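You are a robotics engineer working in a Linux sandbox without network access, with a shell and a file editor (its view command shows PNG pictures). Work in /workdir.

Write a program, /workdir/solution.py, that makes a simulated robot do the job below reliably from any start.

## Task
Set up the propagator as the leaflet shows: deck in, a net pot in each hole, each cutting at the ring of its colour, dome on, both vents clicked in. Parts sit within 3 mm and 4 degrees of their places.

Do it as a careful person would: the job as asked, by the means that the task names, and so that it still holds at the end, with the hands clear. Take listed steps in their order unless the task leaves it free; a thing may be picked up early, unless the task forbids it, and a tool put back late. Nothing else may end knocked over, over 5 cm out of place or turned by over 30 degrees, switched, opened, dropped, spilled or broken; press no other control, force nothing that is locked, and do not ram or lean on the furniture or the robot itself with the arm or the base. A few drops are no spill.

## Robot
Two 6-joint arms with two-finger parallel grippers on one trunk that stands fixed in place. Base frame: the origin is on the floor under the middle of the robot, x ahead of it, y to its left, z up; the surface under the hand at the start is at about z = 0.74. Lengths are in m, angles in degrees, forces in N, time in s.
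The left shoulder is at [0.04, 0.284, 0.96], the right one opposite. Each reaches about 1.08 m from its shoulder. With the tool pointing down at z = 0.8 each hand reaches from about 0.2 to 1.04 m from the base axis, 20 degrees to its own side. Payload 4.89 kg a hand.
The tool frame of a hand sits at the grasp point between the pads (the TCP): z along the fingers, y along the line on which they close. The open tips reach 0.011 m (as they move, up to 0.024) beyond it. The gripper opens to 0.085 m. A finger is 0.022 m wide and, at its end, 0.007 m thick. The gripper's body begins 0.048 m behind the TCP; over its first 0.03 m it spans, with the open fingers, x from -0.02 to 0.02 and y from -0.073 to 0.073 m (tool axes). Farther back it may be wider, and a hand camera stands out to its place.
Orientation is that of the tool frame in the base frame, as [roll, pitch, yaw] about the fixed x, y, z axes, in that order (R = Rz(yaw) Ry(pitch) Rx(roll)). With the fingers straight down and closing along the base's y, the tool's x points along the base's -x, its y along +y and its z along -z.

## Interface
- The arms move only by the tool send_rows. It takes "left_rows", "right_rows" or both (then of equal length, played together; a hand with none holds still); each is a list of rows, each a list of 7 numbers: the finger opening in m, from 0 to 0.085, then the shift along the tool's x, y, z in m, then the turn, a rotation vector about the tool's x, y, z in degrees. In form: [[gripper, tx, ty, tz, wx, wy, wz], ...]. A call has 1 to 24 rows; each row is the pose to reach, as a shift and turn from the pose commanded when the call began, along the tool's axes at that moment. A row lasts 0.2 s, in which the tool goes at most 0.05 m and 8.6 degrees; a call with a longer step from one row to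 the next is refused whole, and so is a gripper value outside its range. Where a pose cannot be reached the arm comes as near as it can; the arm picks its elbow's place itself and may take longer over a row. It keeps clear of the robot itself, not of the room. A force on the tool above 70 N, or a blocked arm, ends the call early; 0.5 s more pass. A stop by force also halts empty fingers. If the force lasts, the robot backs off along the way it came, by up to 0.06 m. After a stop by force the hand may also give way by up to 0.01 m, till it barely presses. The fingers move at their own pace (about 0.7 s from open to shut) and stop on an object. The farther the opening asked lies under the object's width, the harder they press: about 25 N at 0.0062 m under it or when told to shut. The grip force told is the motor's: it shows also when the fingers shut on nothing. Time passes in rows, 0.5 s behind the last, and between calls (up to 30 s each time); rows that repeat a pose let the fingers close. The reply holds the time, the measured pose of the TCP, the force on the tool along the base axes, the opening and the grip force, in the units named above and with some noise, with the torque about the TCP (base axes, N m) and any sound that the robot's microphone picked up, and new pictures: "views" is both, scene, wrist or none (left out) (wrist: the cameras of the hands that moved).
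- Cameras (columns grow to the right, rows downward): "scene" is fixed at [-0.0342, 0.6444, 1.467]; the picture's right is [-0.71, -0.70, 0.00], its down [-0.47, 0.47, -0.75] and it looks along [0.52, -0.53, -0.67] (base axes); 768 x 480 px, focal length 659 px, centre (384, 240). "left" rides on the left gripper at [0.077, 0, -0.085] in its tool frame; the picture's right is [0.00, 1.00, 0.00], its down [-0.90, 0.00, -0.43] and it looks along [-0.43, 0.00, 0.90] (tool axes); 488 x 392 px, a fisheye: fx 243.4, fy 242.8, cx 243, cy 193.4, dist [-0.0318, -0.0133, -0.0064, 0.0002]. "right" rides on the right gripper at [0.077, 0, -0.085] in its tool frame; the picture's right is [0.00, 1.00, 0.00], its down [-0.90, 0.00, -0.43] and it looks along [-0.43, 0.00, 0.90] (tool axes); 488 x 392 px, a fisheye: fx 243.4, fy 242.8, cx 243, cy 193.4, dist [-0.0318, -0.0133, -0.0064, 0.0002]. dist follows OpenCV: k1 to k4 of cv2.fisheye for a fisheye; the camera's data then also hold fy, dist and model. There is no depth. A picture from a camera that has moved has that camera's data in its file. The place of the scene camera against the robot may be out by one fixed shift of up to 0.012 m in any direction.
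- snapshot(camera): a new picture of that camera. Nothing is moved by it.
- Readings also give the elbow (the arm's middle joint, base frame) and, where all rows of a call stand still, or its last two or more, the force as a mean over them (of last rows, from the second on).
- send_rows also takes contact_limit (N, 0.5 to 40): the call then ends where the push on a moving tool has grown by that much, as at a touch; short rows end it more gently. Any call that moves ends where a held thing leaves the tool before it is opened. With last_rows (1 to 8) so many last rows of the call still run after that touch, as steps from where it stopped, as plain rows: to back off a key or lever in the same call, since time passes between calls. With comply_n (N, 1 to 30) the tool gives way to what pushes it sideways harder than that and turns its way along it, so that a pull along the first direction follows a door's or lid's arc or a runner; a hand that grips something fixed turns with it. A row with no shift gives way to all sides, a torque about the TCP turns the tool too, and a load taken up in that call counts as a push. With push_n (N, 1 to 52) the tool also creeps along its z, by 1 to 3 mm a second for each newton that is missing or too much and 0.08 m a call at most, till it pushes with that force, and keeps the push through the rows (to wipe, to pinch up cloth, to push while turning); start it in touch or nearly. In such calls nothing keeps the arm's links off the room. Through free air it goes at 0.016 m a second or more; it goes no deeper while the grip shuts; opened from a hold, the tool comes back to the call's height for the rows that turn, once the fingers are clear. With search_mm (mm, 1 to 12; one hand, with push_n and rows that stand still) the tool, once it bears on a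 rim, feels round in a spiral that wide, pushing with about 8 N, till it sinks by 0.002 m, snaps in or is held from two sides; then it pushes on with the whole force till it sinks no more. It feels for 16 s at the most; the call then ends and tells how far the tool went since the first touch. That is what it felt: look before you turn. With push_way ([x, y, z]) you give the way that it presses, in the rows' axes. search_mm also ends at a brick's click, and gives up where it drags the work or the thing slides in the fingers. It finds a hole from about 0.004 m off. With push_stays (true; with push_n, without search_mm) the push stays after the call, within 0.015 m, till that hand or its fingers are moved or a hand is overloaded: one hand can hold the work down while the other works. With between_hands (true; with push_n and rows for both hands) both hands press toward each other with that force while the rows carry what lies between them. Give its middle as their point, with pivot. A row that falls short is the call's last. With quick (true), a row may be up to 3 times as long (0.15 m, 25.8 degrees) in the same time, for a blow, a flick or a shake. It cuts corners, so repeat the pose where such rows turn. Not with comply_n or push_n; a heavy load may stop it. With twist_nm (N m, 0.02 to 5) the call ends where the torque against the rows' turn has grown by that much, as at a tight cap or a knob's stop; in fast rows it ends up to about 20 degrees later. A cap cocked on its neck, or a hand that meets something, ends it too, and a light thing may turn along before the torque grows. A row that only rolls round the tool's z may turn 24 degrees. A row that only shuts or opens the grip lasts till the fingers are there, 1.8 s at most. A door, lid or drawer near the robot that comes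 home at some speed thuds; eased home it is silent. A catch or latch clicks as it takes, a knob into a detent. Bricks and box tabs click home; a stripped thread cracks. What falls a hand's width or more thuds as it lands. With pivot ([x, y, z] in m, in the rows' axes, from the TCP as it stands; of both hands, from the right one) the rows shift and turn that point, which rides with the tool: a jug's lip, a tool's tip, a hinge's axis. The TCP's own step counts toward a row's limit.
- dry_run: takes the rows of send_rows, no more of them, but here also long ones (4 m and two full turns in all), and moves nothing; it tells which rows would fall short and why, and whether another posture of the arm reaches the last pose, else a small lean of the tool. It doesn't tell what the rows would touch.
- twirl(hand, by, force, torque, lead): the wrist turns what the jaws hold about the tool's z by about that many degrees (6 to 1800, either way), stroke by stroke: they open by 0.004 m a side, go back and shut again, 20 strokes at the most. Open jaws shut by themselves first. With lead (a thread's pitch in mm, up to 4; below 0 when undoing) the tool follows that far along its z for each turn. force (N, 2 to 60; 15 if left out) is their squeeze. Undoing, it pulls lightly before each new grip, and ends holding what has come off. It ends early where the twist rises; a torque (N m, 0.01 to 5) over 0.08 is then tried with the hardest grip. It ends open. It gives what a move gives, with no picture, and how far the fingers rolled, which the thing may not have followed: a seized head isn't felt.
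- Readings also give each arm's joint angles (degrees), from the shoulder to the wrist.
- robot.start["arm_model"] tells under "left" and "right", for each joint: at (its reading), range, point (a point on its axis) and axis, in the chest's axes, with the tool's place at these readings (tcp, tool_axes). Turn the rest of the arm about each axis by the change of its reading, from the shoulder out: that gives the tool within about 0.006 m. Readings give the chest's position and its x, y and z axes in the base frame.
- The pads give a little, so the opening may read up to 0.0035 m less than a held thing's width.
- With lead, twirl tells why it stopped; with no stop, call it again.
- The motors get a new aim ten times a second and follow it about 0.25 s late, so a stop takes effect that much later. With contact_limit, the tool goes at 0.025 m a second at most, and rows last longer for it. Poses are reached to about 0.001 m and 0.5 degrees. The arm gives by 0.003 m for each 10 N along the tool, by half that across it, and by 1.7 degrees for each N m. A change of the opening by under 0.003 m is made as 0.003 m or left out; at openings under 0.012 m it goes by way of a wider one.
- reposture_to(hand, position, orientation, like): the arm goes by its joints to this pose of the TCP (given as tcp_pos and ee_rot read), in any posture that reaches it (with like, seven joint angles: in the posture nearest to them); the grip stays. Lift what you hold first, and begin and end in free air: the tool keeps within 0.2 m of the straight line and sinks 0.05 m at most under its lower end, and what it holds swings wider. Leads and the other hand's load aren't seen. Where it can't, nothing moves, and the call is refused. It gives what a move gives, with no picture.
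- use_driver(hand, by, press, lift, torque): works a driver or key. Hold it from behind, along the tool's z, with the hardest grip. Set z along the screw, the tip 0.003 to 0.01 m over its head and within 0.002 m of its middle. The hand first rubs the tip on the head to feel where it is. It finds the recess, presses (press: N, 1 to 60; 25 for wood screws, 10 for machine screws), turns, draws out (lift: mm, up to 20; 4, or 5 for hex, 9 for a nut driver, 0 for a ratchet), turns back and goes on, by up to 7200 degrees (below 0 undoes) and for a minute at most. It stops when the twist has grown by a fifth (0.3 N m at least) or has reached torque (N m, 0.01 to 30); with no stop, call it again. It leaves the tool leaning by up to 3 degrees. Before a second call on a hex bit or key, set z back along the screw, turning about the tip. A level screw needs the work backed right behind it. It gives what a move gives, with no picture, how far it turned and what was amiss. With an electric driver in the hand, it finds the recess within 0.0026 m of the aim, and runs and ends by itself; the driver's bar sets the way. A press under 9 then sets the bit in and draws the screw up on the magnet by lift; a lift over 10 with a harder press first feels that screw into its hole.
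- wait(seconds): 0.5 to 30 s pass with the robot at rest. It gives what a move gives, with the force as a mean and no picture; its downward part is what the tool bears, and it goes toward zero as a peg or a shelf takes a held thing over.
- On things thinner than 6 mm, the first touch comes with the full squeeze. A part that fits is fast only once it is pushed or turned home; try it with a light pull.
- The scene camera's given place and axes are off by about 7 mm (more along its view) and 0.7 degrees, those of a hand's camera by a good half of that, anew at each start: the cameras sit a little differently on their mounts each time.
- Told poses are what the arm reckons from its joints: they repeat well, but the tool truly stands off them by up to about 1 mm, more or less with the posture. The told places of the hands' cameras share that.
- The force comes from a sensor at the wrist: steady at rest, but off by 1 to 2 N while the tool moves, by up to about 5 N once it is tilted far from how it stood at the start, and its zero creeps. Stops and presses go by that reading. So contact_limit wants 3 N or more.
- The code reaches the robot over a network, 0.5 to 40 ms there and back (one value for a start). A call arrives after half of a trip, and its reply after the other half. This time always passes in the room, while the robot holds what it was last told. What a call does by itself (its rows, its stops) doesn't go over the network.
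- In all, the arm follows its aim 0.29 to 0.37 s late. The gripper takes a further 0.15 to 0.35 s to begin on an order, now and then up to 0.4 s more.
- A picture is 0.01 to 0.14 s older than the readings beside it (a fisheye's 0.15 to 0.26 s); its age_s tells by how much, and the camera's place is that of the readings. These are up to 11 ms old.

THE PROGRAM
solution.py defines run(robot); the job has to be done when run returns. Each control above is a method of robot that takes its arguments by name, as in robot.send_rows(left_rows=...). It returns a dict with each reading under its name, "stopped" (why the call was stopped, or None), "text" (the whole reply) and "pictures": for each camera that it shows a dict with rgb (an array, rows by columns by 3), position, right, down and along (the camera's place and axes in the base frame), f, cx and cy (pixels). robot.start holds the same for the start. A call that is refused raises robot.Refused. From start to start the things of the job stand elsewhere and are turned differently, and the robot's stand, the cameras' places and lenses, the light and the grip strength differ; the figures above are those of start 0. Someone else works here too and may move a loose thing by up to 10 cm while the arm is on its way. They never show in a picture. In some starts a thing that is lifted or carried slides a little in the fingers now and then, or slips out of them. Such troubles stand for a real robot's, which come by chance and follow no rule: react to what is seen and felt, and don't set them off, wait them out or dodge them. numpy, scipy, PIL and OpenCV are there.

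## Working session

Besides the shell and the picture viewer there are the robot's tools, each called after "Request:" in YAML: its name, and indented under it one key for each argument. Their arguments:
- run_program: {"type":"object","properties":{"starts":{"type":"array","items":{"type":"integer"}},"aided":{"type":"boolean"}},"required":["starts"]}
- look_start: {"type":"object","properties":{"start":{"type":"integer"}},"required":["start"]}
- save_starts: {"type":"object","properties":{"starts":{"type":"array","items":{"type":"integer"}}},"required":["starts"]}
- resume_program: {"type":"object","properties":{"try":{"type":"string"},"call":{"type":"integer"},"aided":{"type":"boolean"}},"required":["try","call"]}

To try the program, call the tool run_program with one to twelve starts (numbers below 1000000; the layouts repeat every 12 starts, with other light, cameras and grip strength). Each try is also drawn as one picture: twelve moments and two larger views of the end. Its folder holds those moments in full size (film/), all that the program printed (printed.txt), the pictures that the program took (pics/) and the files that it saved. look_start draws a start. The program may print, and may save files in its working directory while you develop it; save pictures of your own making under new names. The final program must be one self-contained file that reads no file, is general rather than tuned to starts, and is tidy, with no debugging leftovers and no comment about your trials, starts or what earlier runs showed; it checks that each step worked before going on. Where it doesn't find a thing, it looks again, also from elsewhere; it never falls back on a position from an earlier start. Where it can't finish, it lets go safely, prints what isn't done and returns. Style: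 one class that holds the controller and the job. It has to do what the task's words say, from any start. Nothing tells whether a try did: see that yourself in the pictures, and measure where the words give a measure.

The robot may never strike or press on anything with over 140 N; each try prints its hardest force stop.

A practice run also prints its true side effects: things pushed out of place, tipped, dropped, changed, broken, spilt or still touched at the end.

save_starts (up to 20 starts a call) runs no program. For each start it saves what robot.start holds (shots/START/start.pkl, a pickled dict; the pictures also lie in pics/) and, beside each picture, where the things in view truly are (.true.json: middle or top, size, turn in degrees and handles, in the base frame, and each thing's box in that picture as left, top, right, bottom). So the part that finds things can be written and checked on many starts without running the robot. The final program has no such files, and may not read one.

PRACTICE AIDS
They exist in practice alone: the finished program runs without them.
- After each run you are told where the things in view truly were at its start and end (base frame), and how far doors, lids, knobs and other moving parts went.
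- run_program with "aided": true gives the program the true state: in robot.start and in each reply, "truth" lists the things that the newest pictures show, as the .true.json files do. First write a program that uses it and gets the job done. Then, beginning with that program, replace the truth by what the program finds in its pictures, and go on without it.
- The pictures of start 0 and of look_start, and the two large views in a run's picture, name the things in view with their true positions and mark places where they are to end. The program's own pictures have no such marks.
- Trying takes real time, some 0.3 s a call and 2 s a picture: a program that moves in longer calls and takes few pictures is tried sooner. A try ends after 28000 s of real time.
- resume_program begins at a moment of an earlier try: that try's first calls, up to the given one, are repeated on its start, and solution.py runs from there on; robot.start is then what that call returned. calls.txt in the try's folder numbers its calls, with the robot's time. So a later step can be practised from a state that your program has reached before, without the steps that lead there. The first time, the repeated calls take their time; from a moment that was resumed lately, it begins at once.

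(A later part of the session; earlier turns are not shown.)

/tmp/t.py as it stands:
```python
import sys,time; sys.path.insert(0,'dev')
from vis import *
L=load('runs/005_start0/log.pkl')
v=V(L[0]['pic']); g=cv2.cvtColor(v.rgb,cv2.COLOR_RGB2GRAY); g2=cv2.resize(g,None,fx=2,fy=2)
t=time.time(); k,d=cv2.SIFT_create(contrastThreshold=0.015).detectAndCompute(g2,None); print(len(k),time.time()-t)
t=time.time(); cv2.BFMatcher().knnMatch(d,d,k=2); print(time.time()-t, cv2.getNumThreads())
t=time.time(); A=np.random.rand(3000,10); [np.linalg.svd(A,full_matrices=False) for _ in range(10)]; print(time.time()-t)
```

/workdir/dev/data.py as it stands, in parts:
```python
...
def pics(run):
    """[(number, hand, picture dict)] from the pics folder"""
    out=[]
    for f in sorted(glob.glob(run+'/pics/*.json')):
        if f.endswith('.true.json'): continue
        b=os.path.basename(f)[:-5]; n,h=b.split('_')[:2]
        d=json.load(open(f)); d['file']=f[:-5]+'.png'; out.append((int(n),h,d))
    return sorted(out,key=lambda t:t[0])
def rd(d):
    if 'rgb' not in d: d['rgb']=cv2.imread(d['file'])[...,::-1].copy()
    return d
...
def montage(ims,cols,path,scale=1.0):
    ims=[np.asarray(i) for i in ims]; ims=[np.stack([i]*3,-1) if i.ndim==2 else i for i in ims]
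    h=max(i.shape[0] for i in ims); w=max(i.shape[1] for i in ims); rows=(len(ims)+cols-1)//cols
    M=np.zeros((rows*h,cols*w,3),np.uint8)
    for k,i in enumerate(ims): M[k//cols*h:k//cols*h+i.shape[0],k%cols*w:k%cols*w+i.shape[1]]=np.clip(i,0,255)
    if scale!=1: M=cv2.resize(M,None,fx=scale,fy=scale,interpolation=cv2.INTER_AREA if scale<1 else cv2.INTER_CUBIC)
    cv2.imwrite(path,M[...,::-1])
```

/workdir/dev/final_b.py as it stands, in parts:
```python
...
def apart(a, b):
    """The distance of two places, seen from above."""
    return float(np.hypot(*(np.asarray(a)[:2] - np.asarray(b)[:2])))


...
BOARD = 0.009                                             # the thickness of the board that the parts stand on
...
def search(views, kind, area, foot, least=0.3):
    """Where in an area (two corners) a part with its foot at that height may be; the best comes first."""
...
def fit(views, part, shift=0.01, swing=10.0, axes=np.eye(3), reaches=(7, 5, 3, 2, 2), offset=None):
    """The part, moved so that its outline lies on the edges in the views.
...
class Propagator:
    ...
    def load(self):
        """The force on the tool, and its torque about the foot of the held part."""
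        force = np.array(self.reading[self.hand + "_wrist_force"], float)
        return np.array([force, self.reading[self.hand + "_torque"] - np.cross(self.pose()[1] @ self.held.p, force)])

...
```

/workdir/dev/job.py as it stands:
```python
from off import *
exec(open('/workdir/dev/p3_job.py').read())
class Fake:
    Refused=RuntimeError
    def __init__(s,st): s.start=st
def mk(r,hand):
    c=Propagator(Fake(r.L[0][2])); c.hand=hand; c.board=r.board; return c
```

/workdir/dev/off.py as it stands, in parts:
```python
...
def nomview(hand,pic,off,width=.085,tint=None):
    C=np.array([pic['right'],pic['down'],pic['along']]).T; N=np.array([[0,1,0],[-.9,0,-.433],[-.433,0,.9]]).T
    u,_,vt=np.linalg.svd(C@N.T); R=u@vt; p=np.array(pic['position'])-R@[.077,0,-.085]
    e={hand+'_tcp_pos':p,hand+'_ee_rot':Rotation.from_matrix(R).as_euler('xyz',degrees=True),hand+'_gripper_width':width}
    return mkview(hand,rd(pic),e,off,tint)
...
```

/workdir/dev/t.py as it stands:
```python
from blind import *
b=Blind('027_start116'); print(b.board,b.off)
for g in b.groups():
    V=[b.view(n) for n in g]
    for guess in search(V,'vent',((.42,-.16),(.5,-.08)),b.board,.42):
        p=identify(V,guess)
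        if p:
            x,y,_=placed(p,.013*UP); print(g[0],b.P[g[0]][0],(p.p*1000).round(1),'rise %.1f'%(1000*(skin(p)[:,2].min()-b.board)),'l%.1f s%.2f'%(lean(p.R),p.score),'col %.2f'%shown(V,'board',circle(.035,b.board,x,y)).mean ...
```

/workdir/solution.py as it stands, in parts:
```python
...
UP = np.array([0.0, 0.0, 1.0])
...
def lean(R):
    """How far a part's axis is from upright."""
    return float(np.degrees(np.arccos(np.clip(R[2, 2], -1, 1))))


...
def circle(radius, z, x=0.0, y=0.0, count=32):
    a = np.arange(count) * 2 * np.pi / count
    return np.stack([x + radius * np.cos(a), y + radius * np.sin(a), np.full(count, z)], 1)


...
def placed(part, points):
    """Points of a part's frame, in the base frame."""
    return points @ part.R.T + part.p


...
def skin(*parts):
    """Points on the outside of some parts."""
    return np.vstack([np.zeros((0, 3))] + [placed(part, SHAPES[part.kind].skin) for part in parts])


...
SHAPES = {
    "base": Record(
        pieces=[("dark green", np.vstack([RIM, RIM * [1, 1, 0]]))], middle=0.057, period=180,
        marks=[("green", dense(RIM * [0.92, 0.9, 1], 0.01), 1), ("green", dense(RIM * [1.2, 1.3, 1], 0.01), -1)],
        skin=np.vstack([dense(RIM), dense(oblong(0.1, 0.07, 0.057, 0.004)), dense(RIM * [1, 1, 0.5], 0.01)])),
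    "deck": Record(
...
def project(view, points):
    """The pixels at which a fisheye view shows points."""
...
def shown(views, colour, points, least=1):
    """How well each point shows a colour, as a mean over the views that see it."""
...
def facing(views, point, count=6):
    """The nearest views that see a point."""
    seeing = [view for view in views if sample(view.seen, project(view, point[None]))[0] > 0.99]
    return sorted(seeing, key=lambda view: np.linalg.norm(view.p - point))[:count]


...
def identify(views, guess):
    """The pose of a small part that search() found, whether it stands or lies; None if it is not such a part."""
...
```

```bash
cd /workdir/dev; export OMP_NUM_THREADS=1 OPENBLAS_NUM_THREADS=1
cat > blind.py <<'EOF'
from job import *
class Blind:
    """views of a run without a log; calibrates like the program"""
    def __init__(s,name):
        s.P={n:(h,d) for n,h,d in pics('/workdir/runs/'+name) if h!='scene' and n>0}; s.off={}; s.tint={}; s.board=None
        for hand in ('right','left'):
            al=[n for n in s.P if s.P[n][0]==hand]
            if not al: continue
            v=nomview(hand,s.P[al[0]][1],np.zeros(6)); s.tint[hand]=v.tint; s.off[hand]=np.zeros(6)
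            for k in range(4):
                v=s.view(al[k])
                c=[fit([v],g,(.02,.02,.003),(4,4,10),reaches=(12,10,7,5,3,2,2)) for z in (.745,.787) for g in search([v],'deck',((.25,-.7),(.9,.7)),z,.5)[:3]]
                c=[p for p in c if p.share>.3]
                if c: break
            V=[s.view(n) for n in al[k+1:k+6]]
            d=fit(V,max(c,key=lambda p:p.share),.02,(2,2,10),reaches=(9,8,6,4,3,2,2),offset=s.off[hand]); s.board=s.board or d.p[2]
            print(hand,k,'share %.2f'%d.share,d.p.round(4))
    def view(s,n,width=.085):
        h,d=s.P[n]; return nomview(h,d,s.off[h],width,s.tint[h])
    def views(s,a,b): return [s.view(n) for n in s.P if a<=n<=b]
    def groups(s):
        """runs of six survey views"""
        ns=[n for n in s.P]; z=[s.P[n][1]['position'][2] for n in ns]; al=[s.P[n][1]['right'] for n in ns]; out=[]; i=0
        while i+6<=len(ns):
            if all(abs(al[j][1])>.99 and abs(z[j]-1.045)<.035 for j in range(i,i+6)) and len({s.P[n][0] for n in ns[i:i+6]})==1: out.append(ns[i:i+6]); i+=6
            else: i+=1
        return out
EOF
timeout 500 python3 t.py
```

```text
right 1 share 0.98 [ 0.6962 -0.3484  0.7495]
left 1 share 0.97 [ 0.6908 -0.0832  0.7905]
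0.7494648172041216 {'right': array([ 0.00418943, -0.00385887, -0.00301169, -0.00166081, -0.00159808, -0.00320031]), 'left': array([ 0.00213962, -0.00049729, -0.00287393, -0.00161144,  0.00362204,  0.00202702])}
35 right [ 458.9 -117.1  739.6] rise -9.8 l0.1 s0.83 col 0.78
101 left [ 459.6 -116.4  740.7] rise -8.8 l0.1 s1.11 col 0.67
414 left [ 459.5 -115.7  741.1] rise -8.4 l0.1 s1.12 col 0.68
427 right [ 458.8 -117.3  741.5] rise -7.9 l0.1 s0.94 col 0.82
449 right [ 457.5 -120.8  740.8] rise -8.6 l0.0 s0.94 col 0.79
462 left [ 457.9 -119.2  741.1] rise -8.4 l0.1 s1.10 col 0.68
485 left [ 457.9 -118.7  741.2] rise -8.3 l0.1 s1.13 col 0.67
500 right [ 457.3 -120.1  740.6] rise -8.9 l0.0 s0.96 col 0.79
523 right [ 457.3 -120.1  740.2] rise -9.2 l0.1 s0.96 col 0.79
537 left [ 457.8 -118.6  741.3] rise -8.2 l0.2 s1.12 col 0.67
559 left [ 456.9 -117.7  741.2] rise -8.3 l0.2 s1.04 col 0.66
572 right [ 456.3 -118.9  740.2] rise -9.3 l0.1 s0.97 col 0.78
594 right [ 454.8 -119.7  739.8] rise -9.7 l0.1 s0.91 col 0.77
607 left [ 455.8 -117.7  740. ] rise -9.5 l0.2 s1.07 col 0.63
```

```bash
cd /workdir/dev; export OMP_NUM_THREADS=1 OPENBLAS_NUM_THREADS=1
grep -n "def shown" -A14 ../solution.py; grep -n '"board"' ../solution.py | head; grep -n "def identify" -A32 ../solution.py
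cat > t.py <<'EOF'
from blind import *
b=Blind('027_start116')
g=[g for g in b.groups() if g[0]==427][0]; V=[b.view(n) for n in g]
ims=[]
for v in V[:3]:
    im=np.clip(v.rgb*200,0,255).astype(np.uint8).copy()
    for u in project(v,circle(.035,b.board,.4588,-.1173)): cv2.circle(im,(int(u[0]),int(u[1])),1,(255,0,0),-1)
    ims.append(im)
montage(ims,3,'/tmp/m.png')
EOF
timeout 500 python3 t.py
```

```text
331:def shown(views, colour, points, least=1):
332-    """How well each point shows a colour, as a mean over the views that see it."""
333-    total = count = 0
334-    for view in views:
335-        pixels = project(view, points)
336-        seen = sample(view.seen, pixels)
337-        total, count = total + seen * sample(shows(view, colour), pixels), count + seen
338-    return total / np.maximum(count, least)
339-
340-
341-def brightness(views, points):
342-    """The usual brightness at some points, where they are seen."""
343-    lights = [1.0]
344-    for view in views:
345-        pixels = project(view, points)
204:    "board": lambda light, red, yellow: ramp(light, 0.55, 0.7) * ramp(np.hypot(red, yellow), 0.15, 0.08),
880:            on_board = rise > -0.55 * BOARD or shown(views, "board", circle(0.035, self.board, x, y)).mean() > 0.65
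1018:        bare = shown(self.surveys[self.hand], "board", grid[:, None] + disc, 2).mean(1)
521:def identify(views, guess):
522-    """The pose of a small part that search() found, whether it stands or lies; None if it is not such a part."""
523-    shape = SHAPES[guess.kind]
524-    middle = shape.middle * UP
525-    views = facing(views, placed(guess, middle))
526-    if len(views) < 2:
527-        return None
528-    cube = placed(guess, middle) + (np.indices((13, 13, 13)).reshape(3, -1).T - [6, 6, 7]) * 0.004
529-    centre = np.average(cube, 0, shown(views, shape.pieces[0][0], cube, 2) ** 6 + 1e-9)
530-    poses = [np.eye(3)] + [turn(yaw, 86) for yaw in range(0, 360, 30)] + [DOWN]
531-    trials = [Record(kind=guess.kind, colour=None, p=centre - R @ middle, R=R) for R in poses]
532-    if guess.kind == "cutting":
533-        trials[1:] = sorted(trials[1:-1], key=lambda part: -shown(views, "leaf", placed(part, LEAVES)).mean())[:3]
534-    fits = []
535-    for part in trials:
536-        part = fit(views, part, swing=(1, 1, 12) if part.kind == "vent" else 12)
537-        part.score = part.share
538-        if part.kind == "cutting":
539-            part.score *= ramp(spin_leaves(views, part).leafy, 0.1, 0.5)
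540-        if part.kind == "vent":            # it is nearly as round from every side, but only its top has slots
541-            part.score *= 0.4 + ramp(slots(views[:4], part), 0.15, 0.35) if lean(part.R) < 20 else 0.85
542-        fits.append(part)
543-        if part.score > 0.8:
544-            break
545-    part = max(fits, key=lambda part: part.score)
546-    return part if part.score > 0.5 else None
547-
548-
549-# ---------------------------------------------------------------- the robot
550-
551-OPEN = 0.085
552-TRIES = 10                                 # for each step
553-SURE = 0.7                                 # a part that is seen less plainly than this gets a closer look
right 1 share 0.98 [ 0.6962 -0.3484  0.7495]
left 1 share 0.97 [ 0.6908 -0.0832  0.7905]
```

View /tmp/m.png

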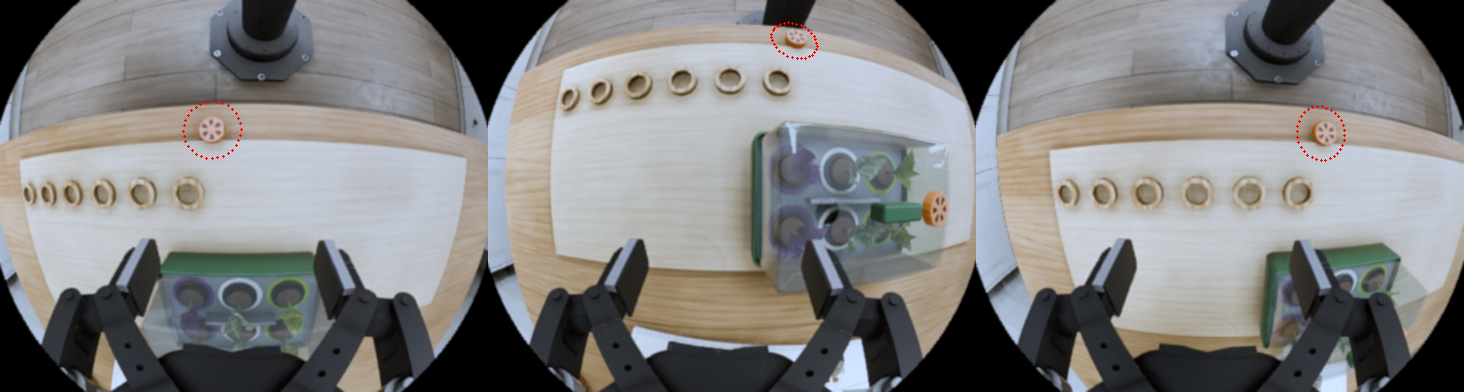

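```bash
cd /workdir/dev; export OMP_NUM_THREADS=1 OPENBLAS_NUM_THREADS=1
cat > t.py <<'EOF'
from blind import *
out=[]
for name in sys.argv[2:]:
    try: b=Blind(name)
    except Exception as e: print(name,'fail',e); continue
    G=b.groups(); G=G[:2]+G[2:][-1:]
    for g in G:
        V=[b.view(n) for n in g]
        for kind in ('pot','cutting','vent'):
            for guess in search(V,kind,((.22,-.75),(.9,.75)),b.board,.42):
                p=identify(V,guess)
                if p and lean(p.R)<10:
                    x,y,_=placed(p,SHAPES[kind].middle*UP); rise=skin(p)[:,2].min()-b.board
                    if -.016<rise<.02: out.append((name,g[0],kind,x,y,rise,p.score,shown(V,'board',circle(.035,b.board,x,y)).mean(),len(facing(V,p.p))))
    pickle.dump(out,open(sys.argv[1],'wb'))
EOF
(timeout 560 python3 t.py /tmp/a.pkl $(cd ../runs; ls -d 027_*) > /tmp/a.txt 2>&1 &
timeout 560 python3 t.py /tmp/b.pkl $(cd ../runs; ls -d 022_*) > /tmp/b.txt 2>&1 ; wait); grep -c share /tmp/a.txt /tmp/b.txt; grep fail /tmp/a.txt /tmp/b.txt; grep -n "^STAND\|^BOARD" ../solution.py
```

```text
/tmp/a.txt:24
/tmp/b.txt:24
132:BOARD = 0.009                                             # the thickness of the board that the parts stand on
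133:STAND = 0.0115                                            # the height of the cuttings' ring stands
```

```bash
cd /workdir/dev; cat > t1x.py <<'EOF'
import pickle,numpy as np
D=pickle.load(open('/tmp/a.pkl','rb'))+pickle.load(open('/tmp/b.pkl','rb'))
print(len(D),len({d[0] for d in D}))
for k in ('pot','cutting','vent'):
    r=np.array([d[5]*1000 for d in D if d[2]==k and d[6]>.7]); print(k,len(r),np.histogram(r,np.arange(-16,21,1))[0])
print(np.arange(-16,20))
for d in D:
    if d[5]<-.003 or .003<d[5]<.0095: print(d[0],d[1],d[2],'%.3f %.3f rise %.1f s%.2f col %.2f n%d'%(d[3],d[4],d[5]*1000,d[6],d[7],d[8]))
c=np.array([d[7] for d in D if abs(d[5])<.003 and d[6]>.7]); print(np.percentile(c,[0,5,25,50,75,100]))
EOF
python3 t1x.py
```

```text
575 24
pot 226 [ 0  0  0  0  0  0  0  0  0  0  0  0  0  4 45 98 59 16  2  0  0  0  0  0
  1  0  0  1  0  0  0  0  0  0  0  0]
cutting 231 [  0   0   0   0   0   0   0   0   0   0   1   0   1   7  25  61 100  35
   0   1   0   0   0   0   0   0   0   0   0   0   0   0   0   0   0   0]
vent 108 [ 0  0  0  0  0  0  2  2  3  1  2  4  7 24 29 27  6  1  0  0  0  0  0  0
  0  0  0  0  0  0  0  0  0  0  0  0]
[-16 -15 -14 -13 -12 -11 -10  -9  -8  -7  -6  -5  -4  -3  -2  -1   0   1
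   2   3   4   5   6   7   8   9  10  11  12  13  14  15  16  17  18  19]
027_start108 31 vent 0.374 0.042 rise -4.9 s0.73 col 0.60 n5
027_start108 113 vent 0.376 0.042 rise -7.8 s0.94 col 0.59 n5
027_start109 106 vent 0.341 0.101 rise -3.3 s1.09 col 0.87 n5
027_start111 33 vent 0.328 0.010 rise -4.1 s0.92 col 0.66 n5
027_start111 275 pot 0.506 -0.068 rise 8.8 s0.74 col 0.04 n4
027_start112 96 vent 0.404 -0.010 rise -4.0 s1.08 col 0.80 n5
027_start113 102 vent 0.510 -0.108 rise -3.8 s1.00 col 0.91 n5
027_start113 364 vent 0.454 -0.109 rise -3.5 s1.05 col 0.93 n4
027_start115 98 cutting 0.470 -0.256 rise -3.1 s0.85 col 0.46 n3
027_start116 35 vent 0.459 -0.117 rise -9.8 s0.83 col 0.78 n5
027_start116 101 vent 0.460 -0.116 rise -8.8 s1.11 col 0.67 n5
027_start116 607 vent 0.456 -0.118 rise -9.5 s1.07 col 0.63 n5
027_start117 460 vent 0.332 0.051 rise -4.0 s1.03 col 0.86 n4
022_start100 97 vent 0.405 -0.009 rise -3.5 s1.14 col 0.80 n5
022_start101 100 cutting 0.531 -0.293 rise 3.9 s0.93 col 0.56 n3
022_start103 32 vent 0.492 0.007 rise -3.5 s0.97 col 0.84 n5
022_start103 96 cutting 0.471 -0.253 rise -5.1 s0.91 col 0.58 n3
022_start103 96 vent 0.437 0.006 rise -3.4 s0.98 col 0.88 n5
022_start104 34 vent 0.460 -0.117 rise -7.9 s0.79 col 0.68 n5
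022_start104 73 vent 0.460 -0.116 rise -9.0 s0.75 col 0.69 n5
022_start104 135 vent 0.459 -0.116 rise -7.4 s1.04 col 0.59 n5
022_start106 97 vent 0.491 0.002 rise -5.7 s0.82 col 0.80 n5
022_start96 32 vent 0.375 0.043 rise -6.5 s0.72 col 0.74 n5
022_start98 33 vent 0.490 0.054 rise -3.0 s1.02 col 0.95 n5
022_start99 96 vent 0.331 0.008 rise -5.0 s0.97 col 0.74 n5
[0.14318687 0.33257894 0.52480718 0.69349432 0.79211557 0.98198509]
```

```bash
cd /workdir; python3 - <<'EOF'
import json,glob
for s in range(12):
    seen=set()
    for f in glob.glob(f'shots/{s}/**/*.true.json',recursive=True):
        T=json.load(open(f)); T=T if isinstance(T,list) else T.get('things',T)
        for t in T:
            if 'vent' in t['name']:
                k=json.dumps({a:b for a,b in t.items() if a not in('box',)})
                if k not in seen: seen.add(k); print(s,k[:170])
EOF
grep -n "^def fit" -A62 solution.py; grep -n "^GRIPS" -B3 -A10 solution.py
```

```text
0 {"name": "orange air vent", "centre": [0.46, 0.042, 0.758], "size": [0.032, 0.032, 0.019], "yaw": -90.0, "tilt": 0, "foot_top_z": [0.749, 0.768]}
1 {"name": "orange air vent", "centre": [0.428, 0.138, 0.758], "size": [0.032, 0.032, 0.019], "yaw": 125.0, "tilt": 0, "foot_top_z": [0.749, 0.768]}
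2 {"name": "orange air vent", "centre": [0.488, 0.053, 0.758], "size": [0.032, 0.032, 0.019], "yaw": -105.0, "tilt": 0, "foot_top_z": [0.749, 0.768]}
3 {"name": "orange air vent", "centre": [0.41, -0.008, 0.758], "size": [0.032, 0.032, 0.019], "yaw": -90.0, "tilt": 0, "foot_top_z": [0.749, 0.768]}
4 {"name": "orange air vent", "centre": [0.46, -0.008, 0.758], "size": [0.032, 0.032, 0.019], "yaw": -90.0, "tilt": 0, "foot_top_z": [0.749, 0.768]}
5 {"name": "orange air vent", "centre": [0.51, -0.108, 0.758], "size": [0.032, 0.032, 0.019], "yaw": -90.0, "tilt": 0, "foot_top_z": [0.749, 0.768]}
6 {"name": "orange air vent", "centre": [0.417, 0.015, 0.758], "size": [0.032, 0.032, 0.019], "yaw": -68.0, "tilt": 0, "foot_top_z": [0.749, 0.768]}
7 {"name": "orange air vent", "centre": [0.493, 0.007, 0.758], "size": [0.032, 0.032, 0.019], "yaw": -89.0, "tilt": 0, "foot_top_z": [0.749, 0.768]}
8 {"name": "orange air vent", "centre": [0.538, -0.085, 0.758], "size": [0.032, 0.032, 0.019], "yaw": 48.0, "tilt": 0, "foot_top_z": [0.749, 0.768]}
9 {"name": "orange air vent", "centre": [0.426, 0.04, 0.758], "size": [0.032, 0.032, 0.019], "yaw": -22.0, "tilt": 0, "foot_top_z": [0.749, 0.768]}
10 {"name": "orange air vent", "centre": [0.556, 0.064, 0.758], "size": [0.032, 0.032, 0.019], "yaw": -71.0, "tilt": 0, "foot_top_z": [0.749, 0.768]}
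11 {"name": "orange air vent", "centre": [0.56, 0.092, 0.758], "size": [0.032, 0.032, 0.019], "yaw": -90.0, "tilt": 0, "foot_top_z": [0.749, 0.768]}
432:def fit(views, part, shift=0.01, swing=10.0, axes=np.eye(3), reaches=(7, 5, 3, 2, 2), offset=None):
433-    """The part, moved so that its outline lies on the edges in the views.
434-
435-    shift and swing tell how far it may be off, along and about the axes. Where the camera's offset
436-    is given, that is fitted too. The result's share is how much of the outline was found.
437-    """
438-    part = altered(part)
439-    middle = SHAPES[part.kind].middle * UP
440-    spread = np.r_[np.ones(3) * shift, np.radians(np.ones(3) * swing), 0.4,
441-                   [1e-7] * 6 if offset is None else [0.006] * 3 + [0.01] * 3]
442-    total = np.zeros(13)                    # pose, the edges' bias in pixels, and the camera's offset
443-    for reach in reaches:
444-        rows, misses = [], []
445-        for view in views:
446-            points, normals, offsets = edges(view, part, reach)
447-            points = placed(part, points)
448-            moved = project(view, points + 1e-5 * np.eye(4, 3)[:, None])
449-            slopes = ((moved[:3] - moved[3]) * normals).sum(2).T / 1e-5
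450-            rows.append(np.c_[slopes @ axes, np.cross(points - placed(part, middle), slopes) @ axes,
451-                              np.ones(len(points)), -slopes @ view.R, -np.cross(points - view.p, slopes) @ view.R])
452-            misses.append(offsets - total[6])
453-        J, miss = np.vstack(rows) * spread, np.concatenate(misses)
454-        J, wanted, step = J[~np.isnan(miss)], miss[~np.isnan(miss)], np.zeros(13)
455-        for scale in (1.0, 0.6, 0.35, 0.3):
456-            weight = 1.5 / (1 + ((wanted - J @ step) / (scale * reach)) ** 2) ** 2
457-            step = np.linalg.solve(J.T @ (J * weight[:, None]) + np.eye(13), J.T @ (weight * wanted) - total / spread)
458-        part.share = (np.abs(wanted - J @ step) < 1.0).sum() / max(len(miss), 20)
459-        step *= spread
460-        total += step
461-        centre = placed(part, middle) + axes @ step[:3]
462-        part.R = about(axes @ step[3:6]) @ part.R
463-        part.p = centre - part.R @ middle
464-        if offset is not None:
465-            offset += step[7:]
466-            for view in views:
467-                mount(view, offset)
468-    return part
469-
470-
471-def leaning(views, kind, area, board):
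472-    """Fits of a deck or a dome that may lean on something, from many first guesses."""
473-    middle, tilts = SHAPES[kind].middle * UP, range(-36, 37, 18)
474-    guesses = [guess for rise in np.arange(-0.03, 0.1, 0.015)
475-               for guess in search(views, kind, area, board + rise, 0.15)[:2]]
476-    fits = [fit(views, altered(guess, R=R, p=placed(guess, middle) - R @ middle), 0.01, 15, reaches=(16, 12, 9, 6, 4))
477-            for guess in sorted(guesses, key=lambda part: -part.score)[:3]
478-            for R in (guess.R @ turn(0, pitch, roll) for pitch in tilts for roll in tilts)]
479-    return [fit(views, part) for part in sorted(fits, key=lambda part: -part.share)[:2]]
480-
481-
482-def spin_leaves(views, part):
483-    """Turns a cutting about its stem to where its leaves are seen, and names their colour."""
484-    turns = np.array([part.R @ turn(yaw) for yaw in range(0, 360, 10)])
485-    window = np.indices((160, 160)).T - 80.0
486-    leafy, seen, yellow, masks = [], [], [], np.zeros((len(turns), len(views), 160, 160), np.uint8)
487-    for index, view in enumerate(views):
488-        centre, zoom = project(view, placed(part, 0.082 * UP)), 0.15 / np.linalg.norm(view.p - placed(part, 0.082 * UP))
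489-        pixels = centre + zoom * window
490-        seen.append(sample(view.seen, pixels))
491-        leafy.append(sample(shows(view, "leaf"), pixels) * seen[-1])
492-        yellow.append(hues(sample(view.rgb, pixels))[2])
493-        for mask, R in zip(masks[:, index], turns):
494-            for blade in (project(view, BLADES @ R.T + part.p) - centre) / zoom + 80.5:
182-}
183-
184-# z: where the pads take a part; depth: how far the tips go past that; wide: the opening to come with
185:GRIPS = {
186-    "deck": Record(z=0.018, depth=0.008, width=0.006, wide=0.05),
187-    "dome": Record(z=0.11, depth=0.007, width=0.014, wide=0.06),
188-    "pot": Record(z=0.037, depth=0.008, width=0.044, wide=0.06),
189-    "cutting": Record(z=0.042, depth=0.0075, width=0.031, wide=0.046),
190-    "vent": Record(z=0.013, depth=0.003, width=0.032, wide=0.046),
191-}
192-
193-# How well a pixel shows each colour, from its brightness and two hues. The board reads 1, 0, 0.
194-COLOURS = {
195-    "green": lambda light, red, yellow: ramp(red, -0.1, -0.2) * ramp(red + 0.4 * yellow, -0.05, -0.13),
```

```bash
cd /workdir/dev; export OMP_NUM_THREADS=1 OPENBLAS_NUM_THREADS=1
cat > t.py <<'EOF'
from blind import *
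import blind, io, contextlib
def tcp(d):
    C=np.array([d['right'],d['down'],d['along']]).T; N=np.array([[0,1,0],[-.9,0,-.433],[-.433,0,.9]]).T
    u,_,vt=np.linalg.svd(C@N.T); R=u@vt; return np.array(d['position'])-R@[.077,0,-.085],R
out=[]
for name in sys.argv[2:]:
    with contextlib.redirect_stdout(io.StringIO()): b=Blind(name)
    for n,(h,d) in b.P.items():
        p,R=tcp(d)
        if n>250 and p[2]<b.board+.058 and R[2,2]<-.99:
            v=b.view(n,.046); res=[]
            mk=lambda z: Record(kind='vent',p=np.r_[p[:2],b.board+z],R=np.eye(3),colour=None)
            for z in (0,-BOARD):
                s=fit([v],mk(z),(0.002,0.002,0.0005),(0.1,0.1,2)); res.append('%5.1f: s%.2f d%.1f z%.1f'%(z*1000,s.share,1000*apart(s.p,p),1000*(s.p[2]-b.board)))
            s=fit([v],mk(-BOARD/2),(0.002,0.002,0.005),(0.1,0.1,2),reaches=(9,7,5,3,2,2))
            print(name,n,h[0],p[:2].round(3),'tcp %.0f'%(1000*(p[2]-b.board)),' | '.join(res),'| free s%.2f d%.1f z%.1f'%(s.share,1000*apart(s.p,p),1000*(s.p[2]-b.board)),flush=True)
EOF
(timeout 560 python3 t.py /tmp/a.pkl $(cd ../runs; ls -d 027_*) > /tmp/a.txt 2>&1 &
timeout 560 python3 t.py /tmp/b.pkl $(cd ../runs; ls -d 022_*) > /tmp/b.txt 2>&1 ; wait); cat /tmp/a.txt /tmp/b.txt
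```

```text
027_start108 425 l [0.462 0.043] tcp 52   0.0: s0.98 d1.3 z0.0 |  -9.0: s0.74 d2.9 z-8.6 | free s0.96 d1.0 z-0.5
027_start108 443 l [0.376 0.043] tcp 44   0.0: s0.83 d1.3 z0.0 |  -9.0: s0.89 d5.4 z-8.4 | free s0.83 d1.4 z-0.1
027_start108 492 l [0.461 0.416] tcp 52   0.0: s1.00 d1.7 z0.0 |  -9.0: s0.89 d5.1 z-8.5 | free s1.00 d1.7 z-0.4
027_start109 450 l [0.341 0.1  ] tcp 52   0.0: s0.94 d0.8 z-0.0 |  -9.0: s0.72 d5.5 z-8.5 | free s0.96 d1.3 z-1.1
027_start109 468 l [0.435 0.388] tcp 52   0.0: s0.98 d0.4 z-0.0 |  -9.0: s1.00 d4.9 z-8.4 | free s0.98 d0.5 z-0.9
027_start110 423 l [0.489 0.054] tcp 52   0.0: s1.00 d1.2 z0.1 |  -9.0: s0.94 d5.8 z-8.4 | free s1.00 d1.1 z0.3
027_start110 441 l [0.423 0.083] tcp 52   0.0: s0.98 d0.8 z0.0 |  -9.0: s0.96 d5.0 z-8.4 | free s0.98 d0.8 z-0.2
027_start111 487 l [ 0.409 -0.008] tcp 53   0.0: s0.98 d1.5 z0.1 |  -9.0: s0.94 d6.4 z-8.4 | free s0.98 d1.4 z0.2
027_start111 505 l [0.328 0.008] tcp 53   0.0: s0.98 d1.7 z0.1 |  -9.0: s0.91 d6.3 z-8.4 | free s0.98 d1.6 z0.3
027_start112 382 l [ 0.46 -0.01] tcp 52   0.0: s1.00 d1.6 z-0.0 |  -9.0: s0.83 d4.6 z-8.6 | free s1.00 d1.6 z-1.0
027_start112 400 l [ 0.404 -0.01 ] tcp 52   0.0: s0.83 d0.8 z-0.0 |  -9.0: s0.66 d3.7 z-8.7 | free s0.83 d0.6 z-0.8
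027_start113 544 l [ 0.51  -0.109] tcp 52   0.0: s1.00 d0.7 z0.0 |  -9.0: s0.96 d4.4 z-8.4 | free s1.00 d0.6 z-0.4
027_start113 562 l [ 0.454 -0.111] tcp 53   0.0: s0.98 d2.4 z-0.1 |  -9.0: s0.70 d2.6 z-8.7 | free s0.96 d1.9 z-1.2
027_start114 461 l [0.418 0.016] tcp 52   0.0: s0.98 d0.5 z-0.0 |  -9.0: s0.74 d3.9 z-8.6 | free s0.96 d0.5 z-0.8
027_start114 479 l [0.329 0.033] tcp 52   0.0: s0.98 d1.3 z0.0 |  -9.0: s1.00 d4.9 z-8.4 | free s0.98 d1.3 z-0.4
027_start115 410 l [0.491 0.005] tcp 53   0.0: s1.00 d2.3 z0.2 |  -9.0: s0.91 d6.3 z-8.4 | free s1.00 d1.7 z1.7
027_start115 429 l [0.434 0.006] tcp 52   0.0: s1.00 d3.2 z0.2 |  -9.0: s0.96 d7.1 z-8.3 | free s1.00 d2.8 z1.3
027_start116 387 l [ 0.539 -0.085] tcp 52   0.0: s1.00 d0.5 z-0.0 |  -9.0: s0.66 d4.3 z-8.6 | free s1.00 d0.6 z-0.6
027_start116 405 l [ 0.46  -0.116] tcp 52   0.0: s0.98 d3.7 z-0.5 |  -9.0: s0.83 d1.2 z-9.0 | free s0.85 d0.8 z-8.1
027_start116 441 r [ 0.458 -0.118] tcp 53   0.0: s0.98 d4.9 z-0.6 |  -9.0: s0.77 d1.3 z-9.0 | free s0.77 d1.3 z-8.5
027_start116 477 l [ 0.458 -0.119] tcp 52   0.0: s0.96 d4.9 z-0.6 |  -9.0: s0.66 d0.3 z-9.0 | free s0.66 d0.8 z-7.9
027_start116 514 r [ 0.457 -0.121] tcp 53   0.0: s1.00 d4.6 z-0.5 |  -9.0: s0.79 d0.9 z-9.0 | free s0.83 d1.0 z-7.6
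027_start116 551 l [ 0.458 -0.119] tcp 52   0.0: s0.96 d5.3 z-0.6 |  -9.0: s0.87 d1.0 z-9.0 | free s0.87 d1.0 z-9.0
027_start116 586 r [ 0.456 -0.12 ] tcp 53   0.0: s0.72 d4.9 z-0.5 |  -9.0: s0.89 d0.3 z-9.0 | free s0.94 d0.8 z-7.8
027_start116 622 l [ 0.457 -0.118] tcp 43   0.0: s0.96 d6.6 z-0.7 |  -9.0: s0.81 d2.9 z-9.1 | free s0.83 d2.8 z-9.6
027_start117 441 l [0.427 0.039] tcp 52   0.0: s0.00 d0.0 z0.0 |  -9.0: s0.00 d0.0 z-9.0 | free s0.00 d0.0 z-4.5
027_start117 500 r [0.331 0.051] tcp 52   0.0: s0.96 d1.7 z0.1 |  -9.0: s0.72 d5.9 z-8.5 | free s0.96 d1.4 z0.6
027_start117 518 r [ 0.479 -0.245] tcp 53   0.0: s1.00 d0.9 z0.1 |  -9.0: s0.70 d4.3 z-8.6 | free s1.00 d0.9 z0.3
027_start118 472 l [0.556 0.063] tcp 52   0.0: s0.98 d0.5 z0.1 |  -9.0: s0.94 d5.3 z-8.4 | free s0.98 d0.2 z0.5
027_start118 490 l [0.49  0.003] tcp 52   0.0: s1.00 d0.8 z0.1 |  -9.0: s0.94 d5.2 z-8.4 | free s1.00 d0.7 z0.2
027_start119 434 l [0.563 0.093] tcp 53   0.0: s0.96 d1.7 z-0.1 |  -9.0: s0.77 d2.7 z-8.6 | free s0.96 d1.0 z-1.3
027_start119 452 l [0.478 0.049] tcp 53   0.0: s0.98 d2.1 z-0.0 |  -9.0: s0.68 d4.4 z-8.6 | free s0.98 d2.0 z-1.0
022_start100 416 l [ 0.46  -0.008] tcp 52   0.0: s0.98 d0.3 z0.1 |  -9.0: s0.96 d5.1 z-8.4 | free s1.00 d0.2 z0.2
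022_start100 434 l [ 0.404 -0.008] tcp 52   0.0: s0.98 d1.1 z0.1 |  -9.0: s0.91 d6.0 z-8.4 | free s0.98 d0.8 z0.5
022_start101 426 l [ 0.509 -0.108] tcp 52   0.0: s1.00 d0.9 z0.0 |  -9.0: s0.94 d5.1 z-8.5 | free s1.00 d0.9 z0.1
022_start101 444 l [ 0.451 -0.108] tcp 52   0.0: s1.00 d2.3 z0.1 |  -9.0: s0.70 d5.7 z-8.5 | free s1.00 d2.2 z0.4
022_start102 461 l [0.415 0.013] tcp 52   0.0: s1.00 d1.9 z-0.0 |  -9.0: s0.70 d3.8 z-8.7 | free s0.98 d1.8 z-0.5
022_start102 479 l [0.325 0.031] tcp 52   0.0: s0.98 d1.0 z-0.0 |  -9.0: s0.96 d5.0 z-8.5 | free s0.98 d1.2 z-0.8
022_start103 408 l [0.492 0.006] tcp 52   0.0: s0.96 d1.0 z0.0 |  -9.0: s0.72 d4.5 z-8.6 | free s0.94 d1.0 z-0.5
022_start103 426 l [0.436 0.005] tcp 52   0.0: s0.98 d1.8 z-0.1 |  -9.0: s0.96 d4.1 z-8.6 | free s0.96 d1.5 z-1.4
022_start104 417 l [ 0.538 -0.083] tcp 53   0.0: s1.00 d1.1 z0.1 |  -9.0: s0.72 d5.6 z-8.5 | free s1.00 d0.7 z0.8
022_start104 435 l [ 0.459 -0.115] tcp 43   0.0: s0.98 d3.7 z-0.5 |  -9.0: s0.89 d1.3 z-8.9 | free s0.91 d0.6 z-7.6
022_start105 408 l [0.427 0.039] tcp 52   0.0: s0.94 d0.7 z-0.0 |  -9.0: s0.79 d3.6 z-8.6 | free s0.91 d0.5 z-0.8
022_start105 426 l [0.334 0.051] tcp 52   0.0: s0.98 d0.5 z-0.0 |  -9.0: s0.91 d4.4 z-8.5 | free s0.98 d0.4 z-0.6
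022_start106 434 l [0.556 0.063] tcp 52   0.0: s0.89 d0.8 z0.1 |  -9.0: s0.87 d5.3 z-8.5 | free s0.87 d0.3 z1.1
022_start106 452 l [0.491 0.003] tcp 52   0.0: s0.94 d1.3 z0.1 |  -9.0: s0.64 d5.3 z-8.6 | free s0.91 d0.9 z0.9
022_start107 476 l [0.558 0.092] tcp 52   0.0: s0.96 d1.5 z0.1 |  -9.0: s0.81 d6.1 z-8.4 | free s0.98 d1.4 z0.3
022_start107 494 l [0.473 0.048] tcp 53   0.0: s0.91 d2.0 z0.0 |  -9.0: s0.70 d5.4 z-8.6 | free s0.89 d2.1 z-0.2
022_start96 408 l [0.46  0.042] tcp 52   0.0: s1.00 d0.4 z0.0 |  -9.0: s0.94 d4.8 z-8.5 | free s1.00 d0.4 z-0.0
022_start96 426 l [0.374 0.041] tcp 52   0.0: s1.00 d0.7 z0.0 |  -9.0: s0.81 d4.3 z-8.5 | free s1.00 d0.7 z-0.2
022_start97 434 l [0.343 0.103] tcp 52   0.0: s0.96 d2.4 z-0.0 |  -9.0: s0.91 d5.3 z-8.4 | free s0.96 d2.3 z-0.6
022_start97 452 l [0.437 0.417] tcp 52   0.0: s0.91 d1.1 z0.0 |  -9.0: s1.00 d6.2 z-8.4 | free s0.91 d1.2 z-0.1
022_start98 644 l [0.487 0.055] tcp 52   0.0: s0.00 d0.0 z0.0 |  -9.0: s0.00 d0.0 z-9.0 | free s0.00 d0.0 z-4.5
022_start98 700 r [0.425 0.082] tcp 52   0.0: s1.00 d1.4 z0.0 |  -9.0: s0.94 d4.2 z-8.4 | free s1.00 d1.3 z-0.5
022_start98 719 r [ 0.562 -0.334] tcp 52   0.0: s0.98 d0.4 z0.0 |  -9.0: s0.89 d4.2 z-8.5 | free s0.98 d0.3 z-0.2
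022_start99 442 l [ 0.41  -0.008] tcp 53   0.0: s0.96 d0.2 z-0.0 |  -9.0: s0.89 d4.9 z-8.5 | free s0.96 d0.6 z-0.9
022_start99 460 l [0.331 0.008] tcp 53   0.0: s0.98 d0.8 z-0.0 |  -9.0: s0.87 d4.4 z-8.5 | free s0.98 d0.7 z-0.6
```

```bash
cd /workdir/dev; ls ../runs/027_start108/pics | grep png | awk -F_ '$1>=425 && $1<=495' | tr '\n' ' '; sed -n 440,456p ../runs/027_start108/calls.txt; python3 - <<'EOF'
from data import *
P={n:d for n,h,d in pics('/workdir/runs/027_start108')}
ns=[n for n in P if 440<=n<=470][:3]; print(ns)
montage([rd(P[n])['rgb'] for n in ns],3,'/tmp/m.png')
EOF
```

```text
425_left.png 433_left.png 443_left.png 450_left.png 464_left.png 466_left.png 468_left.png 470_left.png 473_left.png 475_left.png 478_right.png 480_right.png 482_right.png 484_right.png 486_right.png 488_right.png 492_left.png 440 775.5 s send_rows
441 776.4 s send_rows
442 779.0 s send_rows
443 780.9 s send_rows
444 782.3 s send_rows
445 783.7 s send_rows
446 786.7 s send_rows
447 787.5 s send_rows
448 788.4 s send_rows
449 789.8 s send_rows
450 792.0 s send_rows
451 794.8 s send_rows
452 796.0 s send_rows
453 797.2 s send_rows
454 799.6 s send_rows
455 800.5 s send_rows
456 803.3 s send_rows
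[443, 450, 464]
```

View /tmp/m.png

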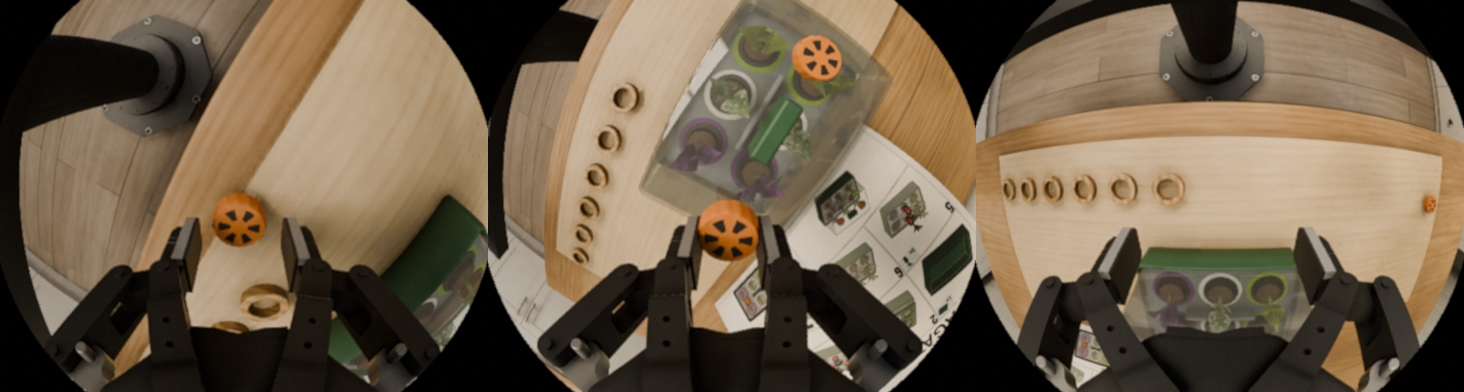

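```bash
cd /workdir/dev; sed -n 236,278p ../runs/027_start111/calls.txt | tr '\n' ';'; python3 - <<'EOF'
from data import *
P={n:(h,d) for n,h,d in pics('/workdir/runs/027_start111')}
ns=[n for n in P if 205<=n<=277]; 
for n in ns: print(n,P[n][0],np.round(P[n][1]['position'],3),np.round(P[n][1]['right'],2),np.round(P[n][1]['along'],2))
montage([rd(P[n][1])['rgb'] for n in ns[-8:]],4,'/tmp/m.png',0.8); print(ns[-8:])
EOF
```

```text
236 427.5 s send_rows;237 428.3 s send_rows;238 430.0 s send_rows;239 430.9 s send_rows;240 432.3 s send_rows;241 433.2 s send_rows;242 434.9 s send_rows;243 435.7 s send_rows;244 437.4 s send_rows;245 438.2 s send_rows;246 441.9 s send_rows;247 445.0 s send_rows;248 448.9 s send_rows;249 449.8 s send_rows;250 450.6 s send_rows;251 452.4 s send_rows;252 454.8 s send_rows;253 456.9 s send_rows;254 458.4 s send_rows;255 459.4 s send_rows;256 460.3 s send_rows;257 461.1 s send_rows;258 462.1 s send_rows;259 465.2 s send_rows;260 468.6 s send_rows;261 470.9 s send_rows;262 472.2 s send_rows;263 473.4 s send_rows;264 474.5 s send_rows;265 476.9 s send_rows;266 477.8 s send_rows;267 479.3 s send_rows;268 480.1 s send_rows;269 481.8 s send_rows;270 482.6 s send_rows;271 485.2 s send_rows;272 489.3 s send_rows;273 490.1 s send_rows;274 491.0 s send_rows;275 493.7 s send_rows;276 495.9 s send_rows;277 497.4 s send_rows;278 498.5 s send_rows;208 left [0.174 0.153 0.885] [-0.12  0.99  0.  ] [ 0.54  0.07 -0.84]
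217 left [0.176 0.154 0.94 ] [-0.11  0.99 -0.  ] [ 0.54  0.06 -0.84]
226 left [0.282 0.365 1.017] [0. 1. 0.] [ 0.1  0.  -1. ]
228 left [0.39  0.446 1.016] [0. 1. 0.] [ 0.1  0.  -1. ]
230 left [0.391 0.285 1.016] [0. 1. 0.] [ 0.1  0.  -1. ]
234 left [0.399 0.39  0.937] [-0.88  0.48  0.  ] [-0.16 -0.29 -0.94]
242 left [0.397 0.39  0.975] [-0.88  0.48 -0.  ] [-0.16 -0.3  -0.94]
248 left [0.307 0.28  0.868] [-0.5   0.87 -0.  ] [ 0.75  0.43 -0.5 ]
261 left [ 0.32  -0.01   1.041] [-0.  1. -0.] [ 0.23 -0.   -0.97]
263 left [0.521 0.12  1.049] [-0.  1.  0.] [ 0.07  0.   -1.  ]
265 left [0.319 0.161 1.041] [0. 1. 0.] [ 0.23  0.   -0.97]
267 left [0.32 0.32 1.04] [ 0.  1. -0.] [ 0.23 -0.   -0.97]
269 left [0.522 0.31  1.048] [0. 1. 0.] [ 0.06  0.   -1.  ]
271 left [0.44  0.461 1.048] [ 0.  1. -0.] [ 0.06 -0.   -1.  ]
275 right [ 0.319 -0.01   1.04 ] [0. 1. 0.] [ 0.24  0.   -0.97]
277 right [ 0.522 -0.139  1.048] [-0.  1. -0.] [ 0.06 -0.   -1.  ]
[261, 263, 265, 267, 269, 271, 275, 277]
```

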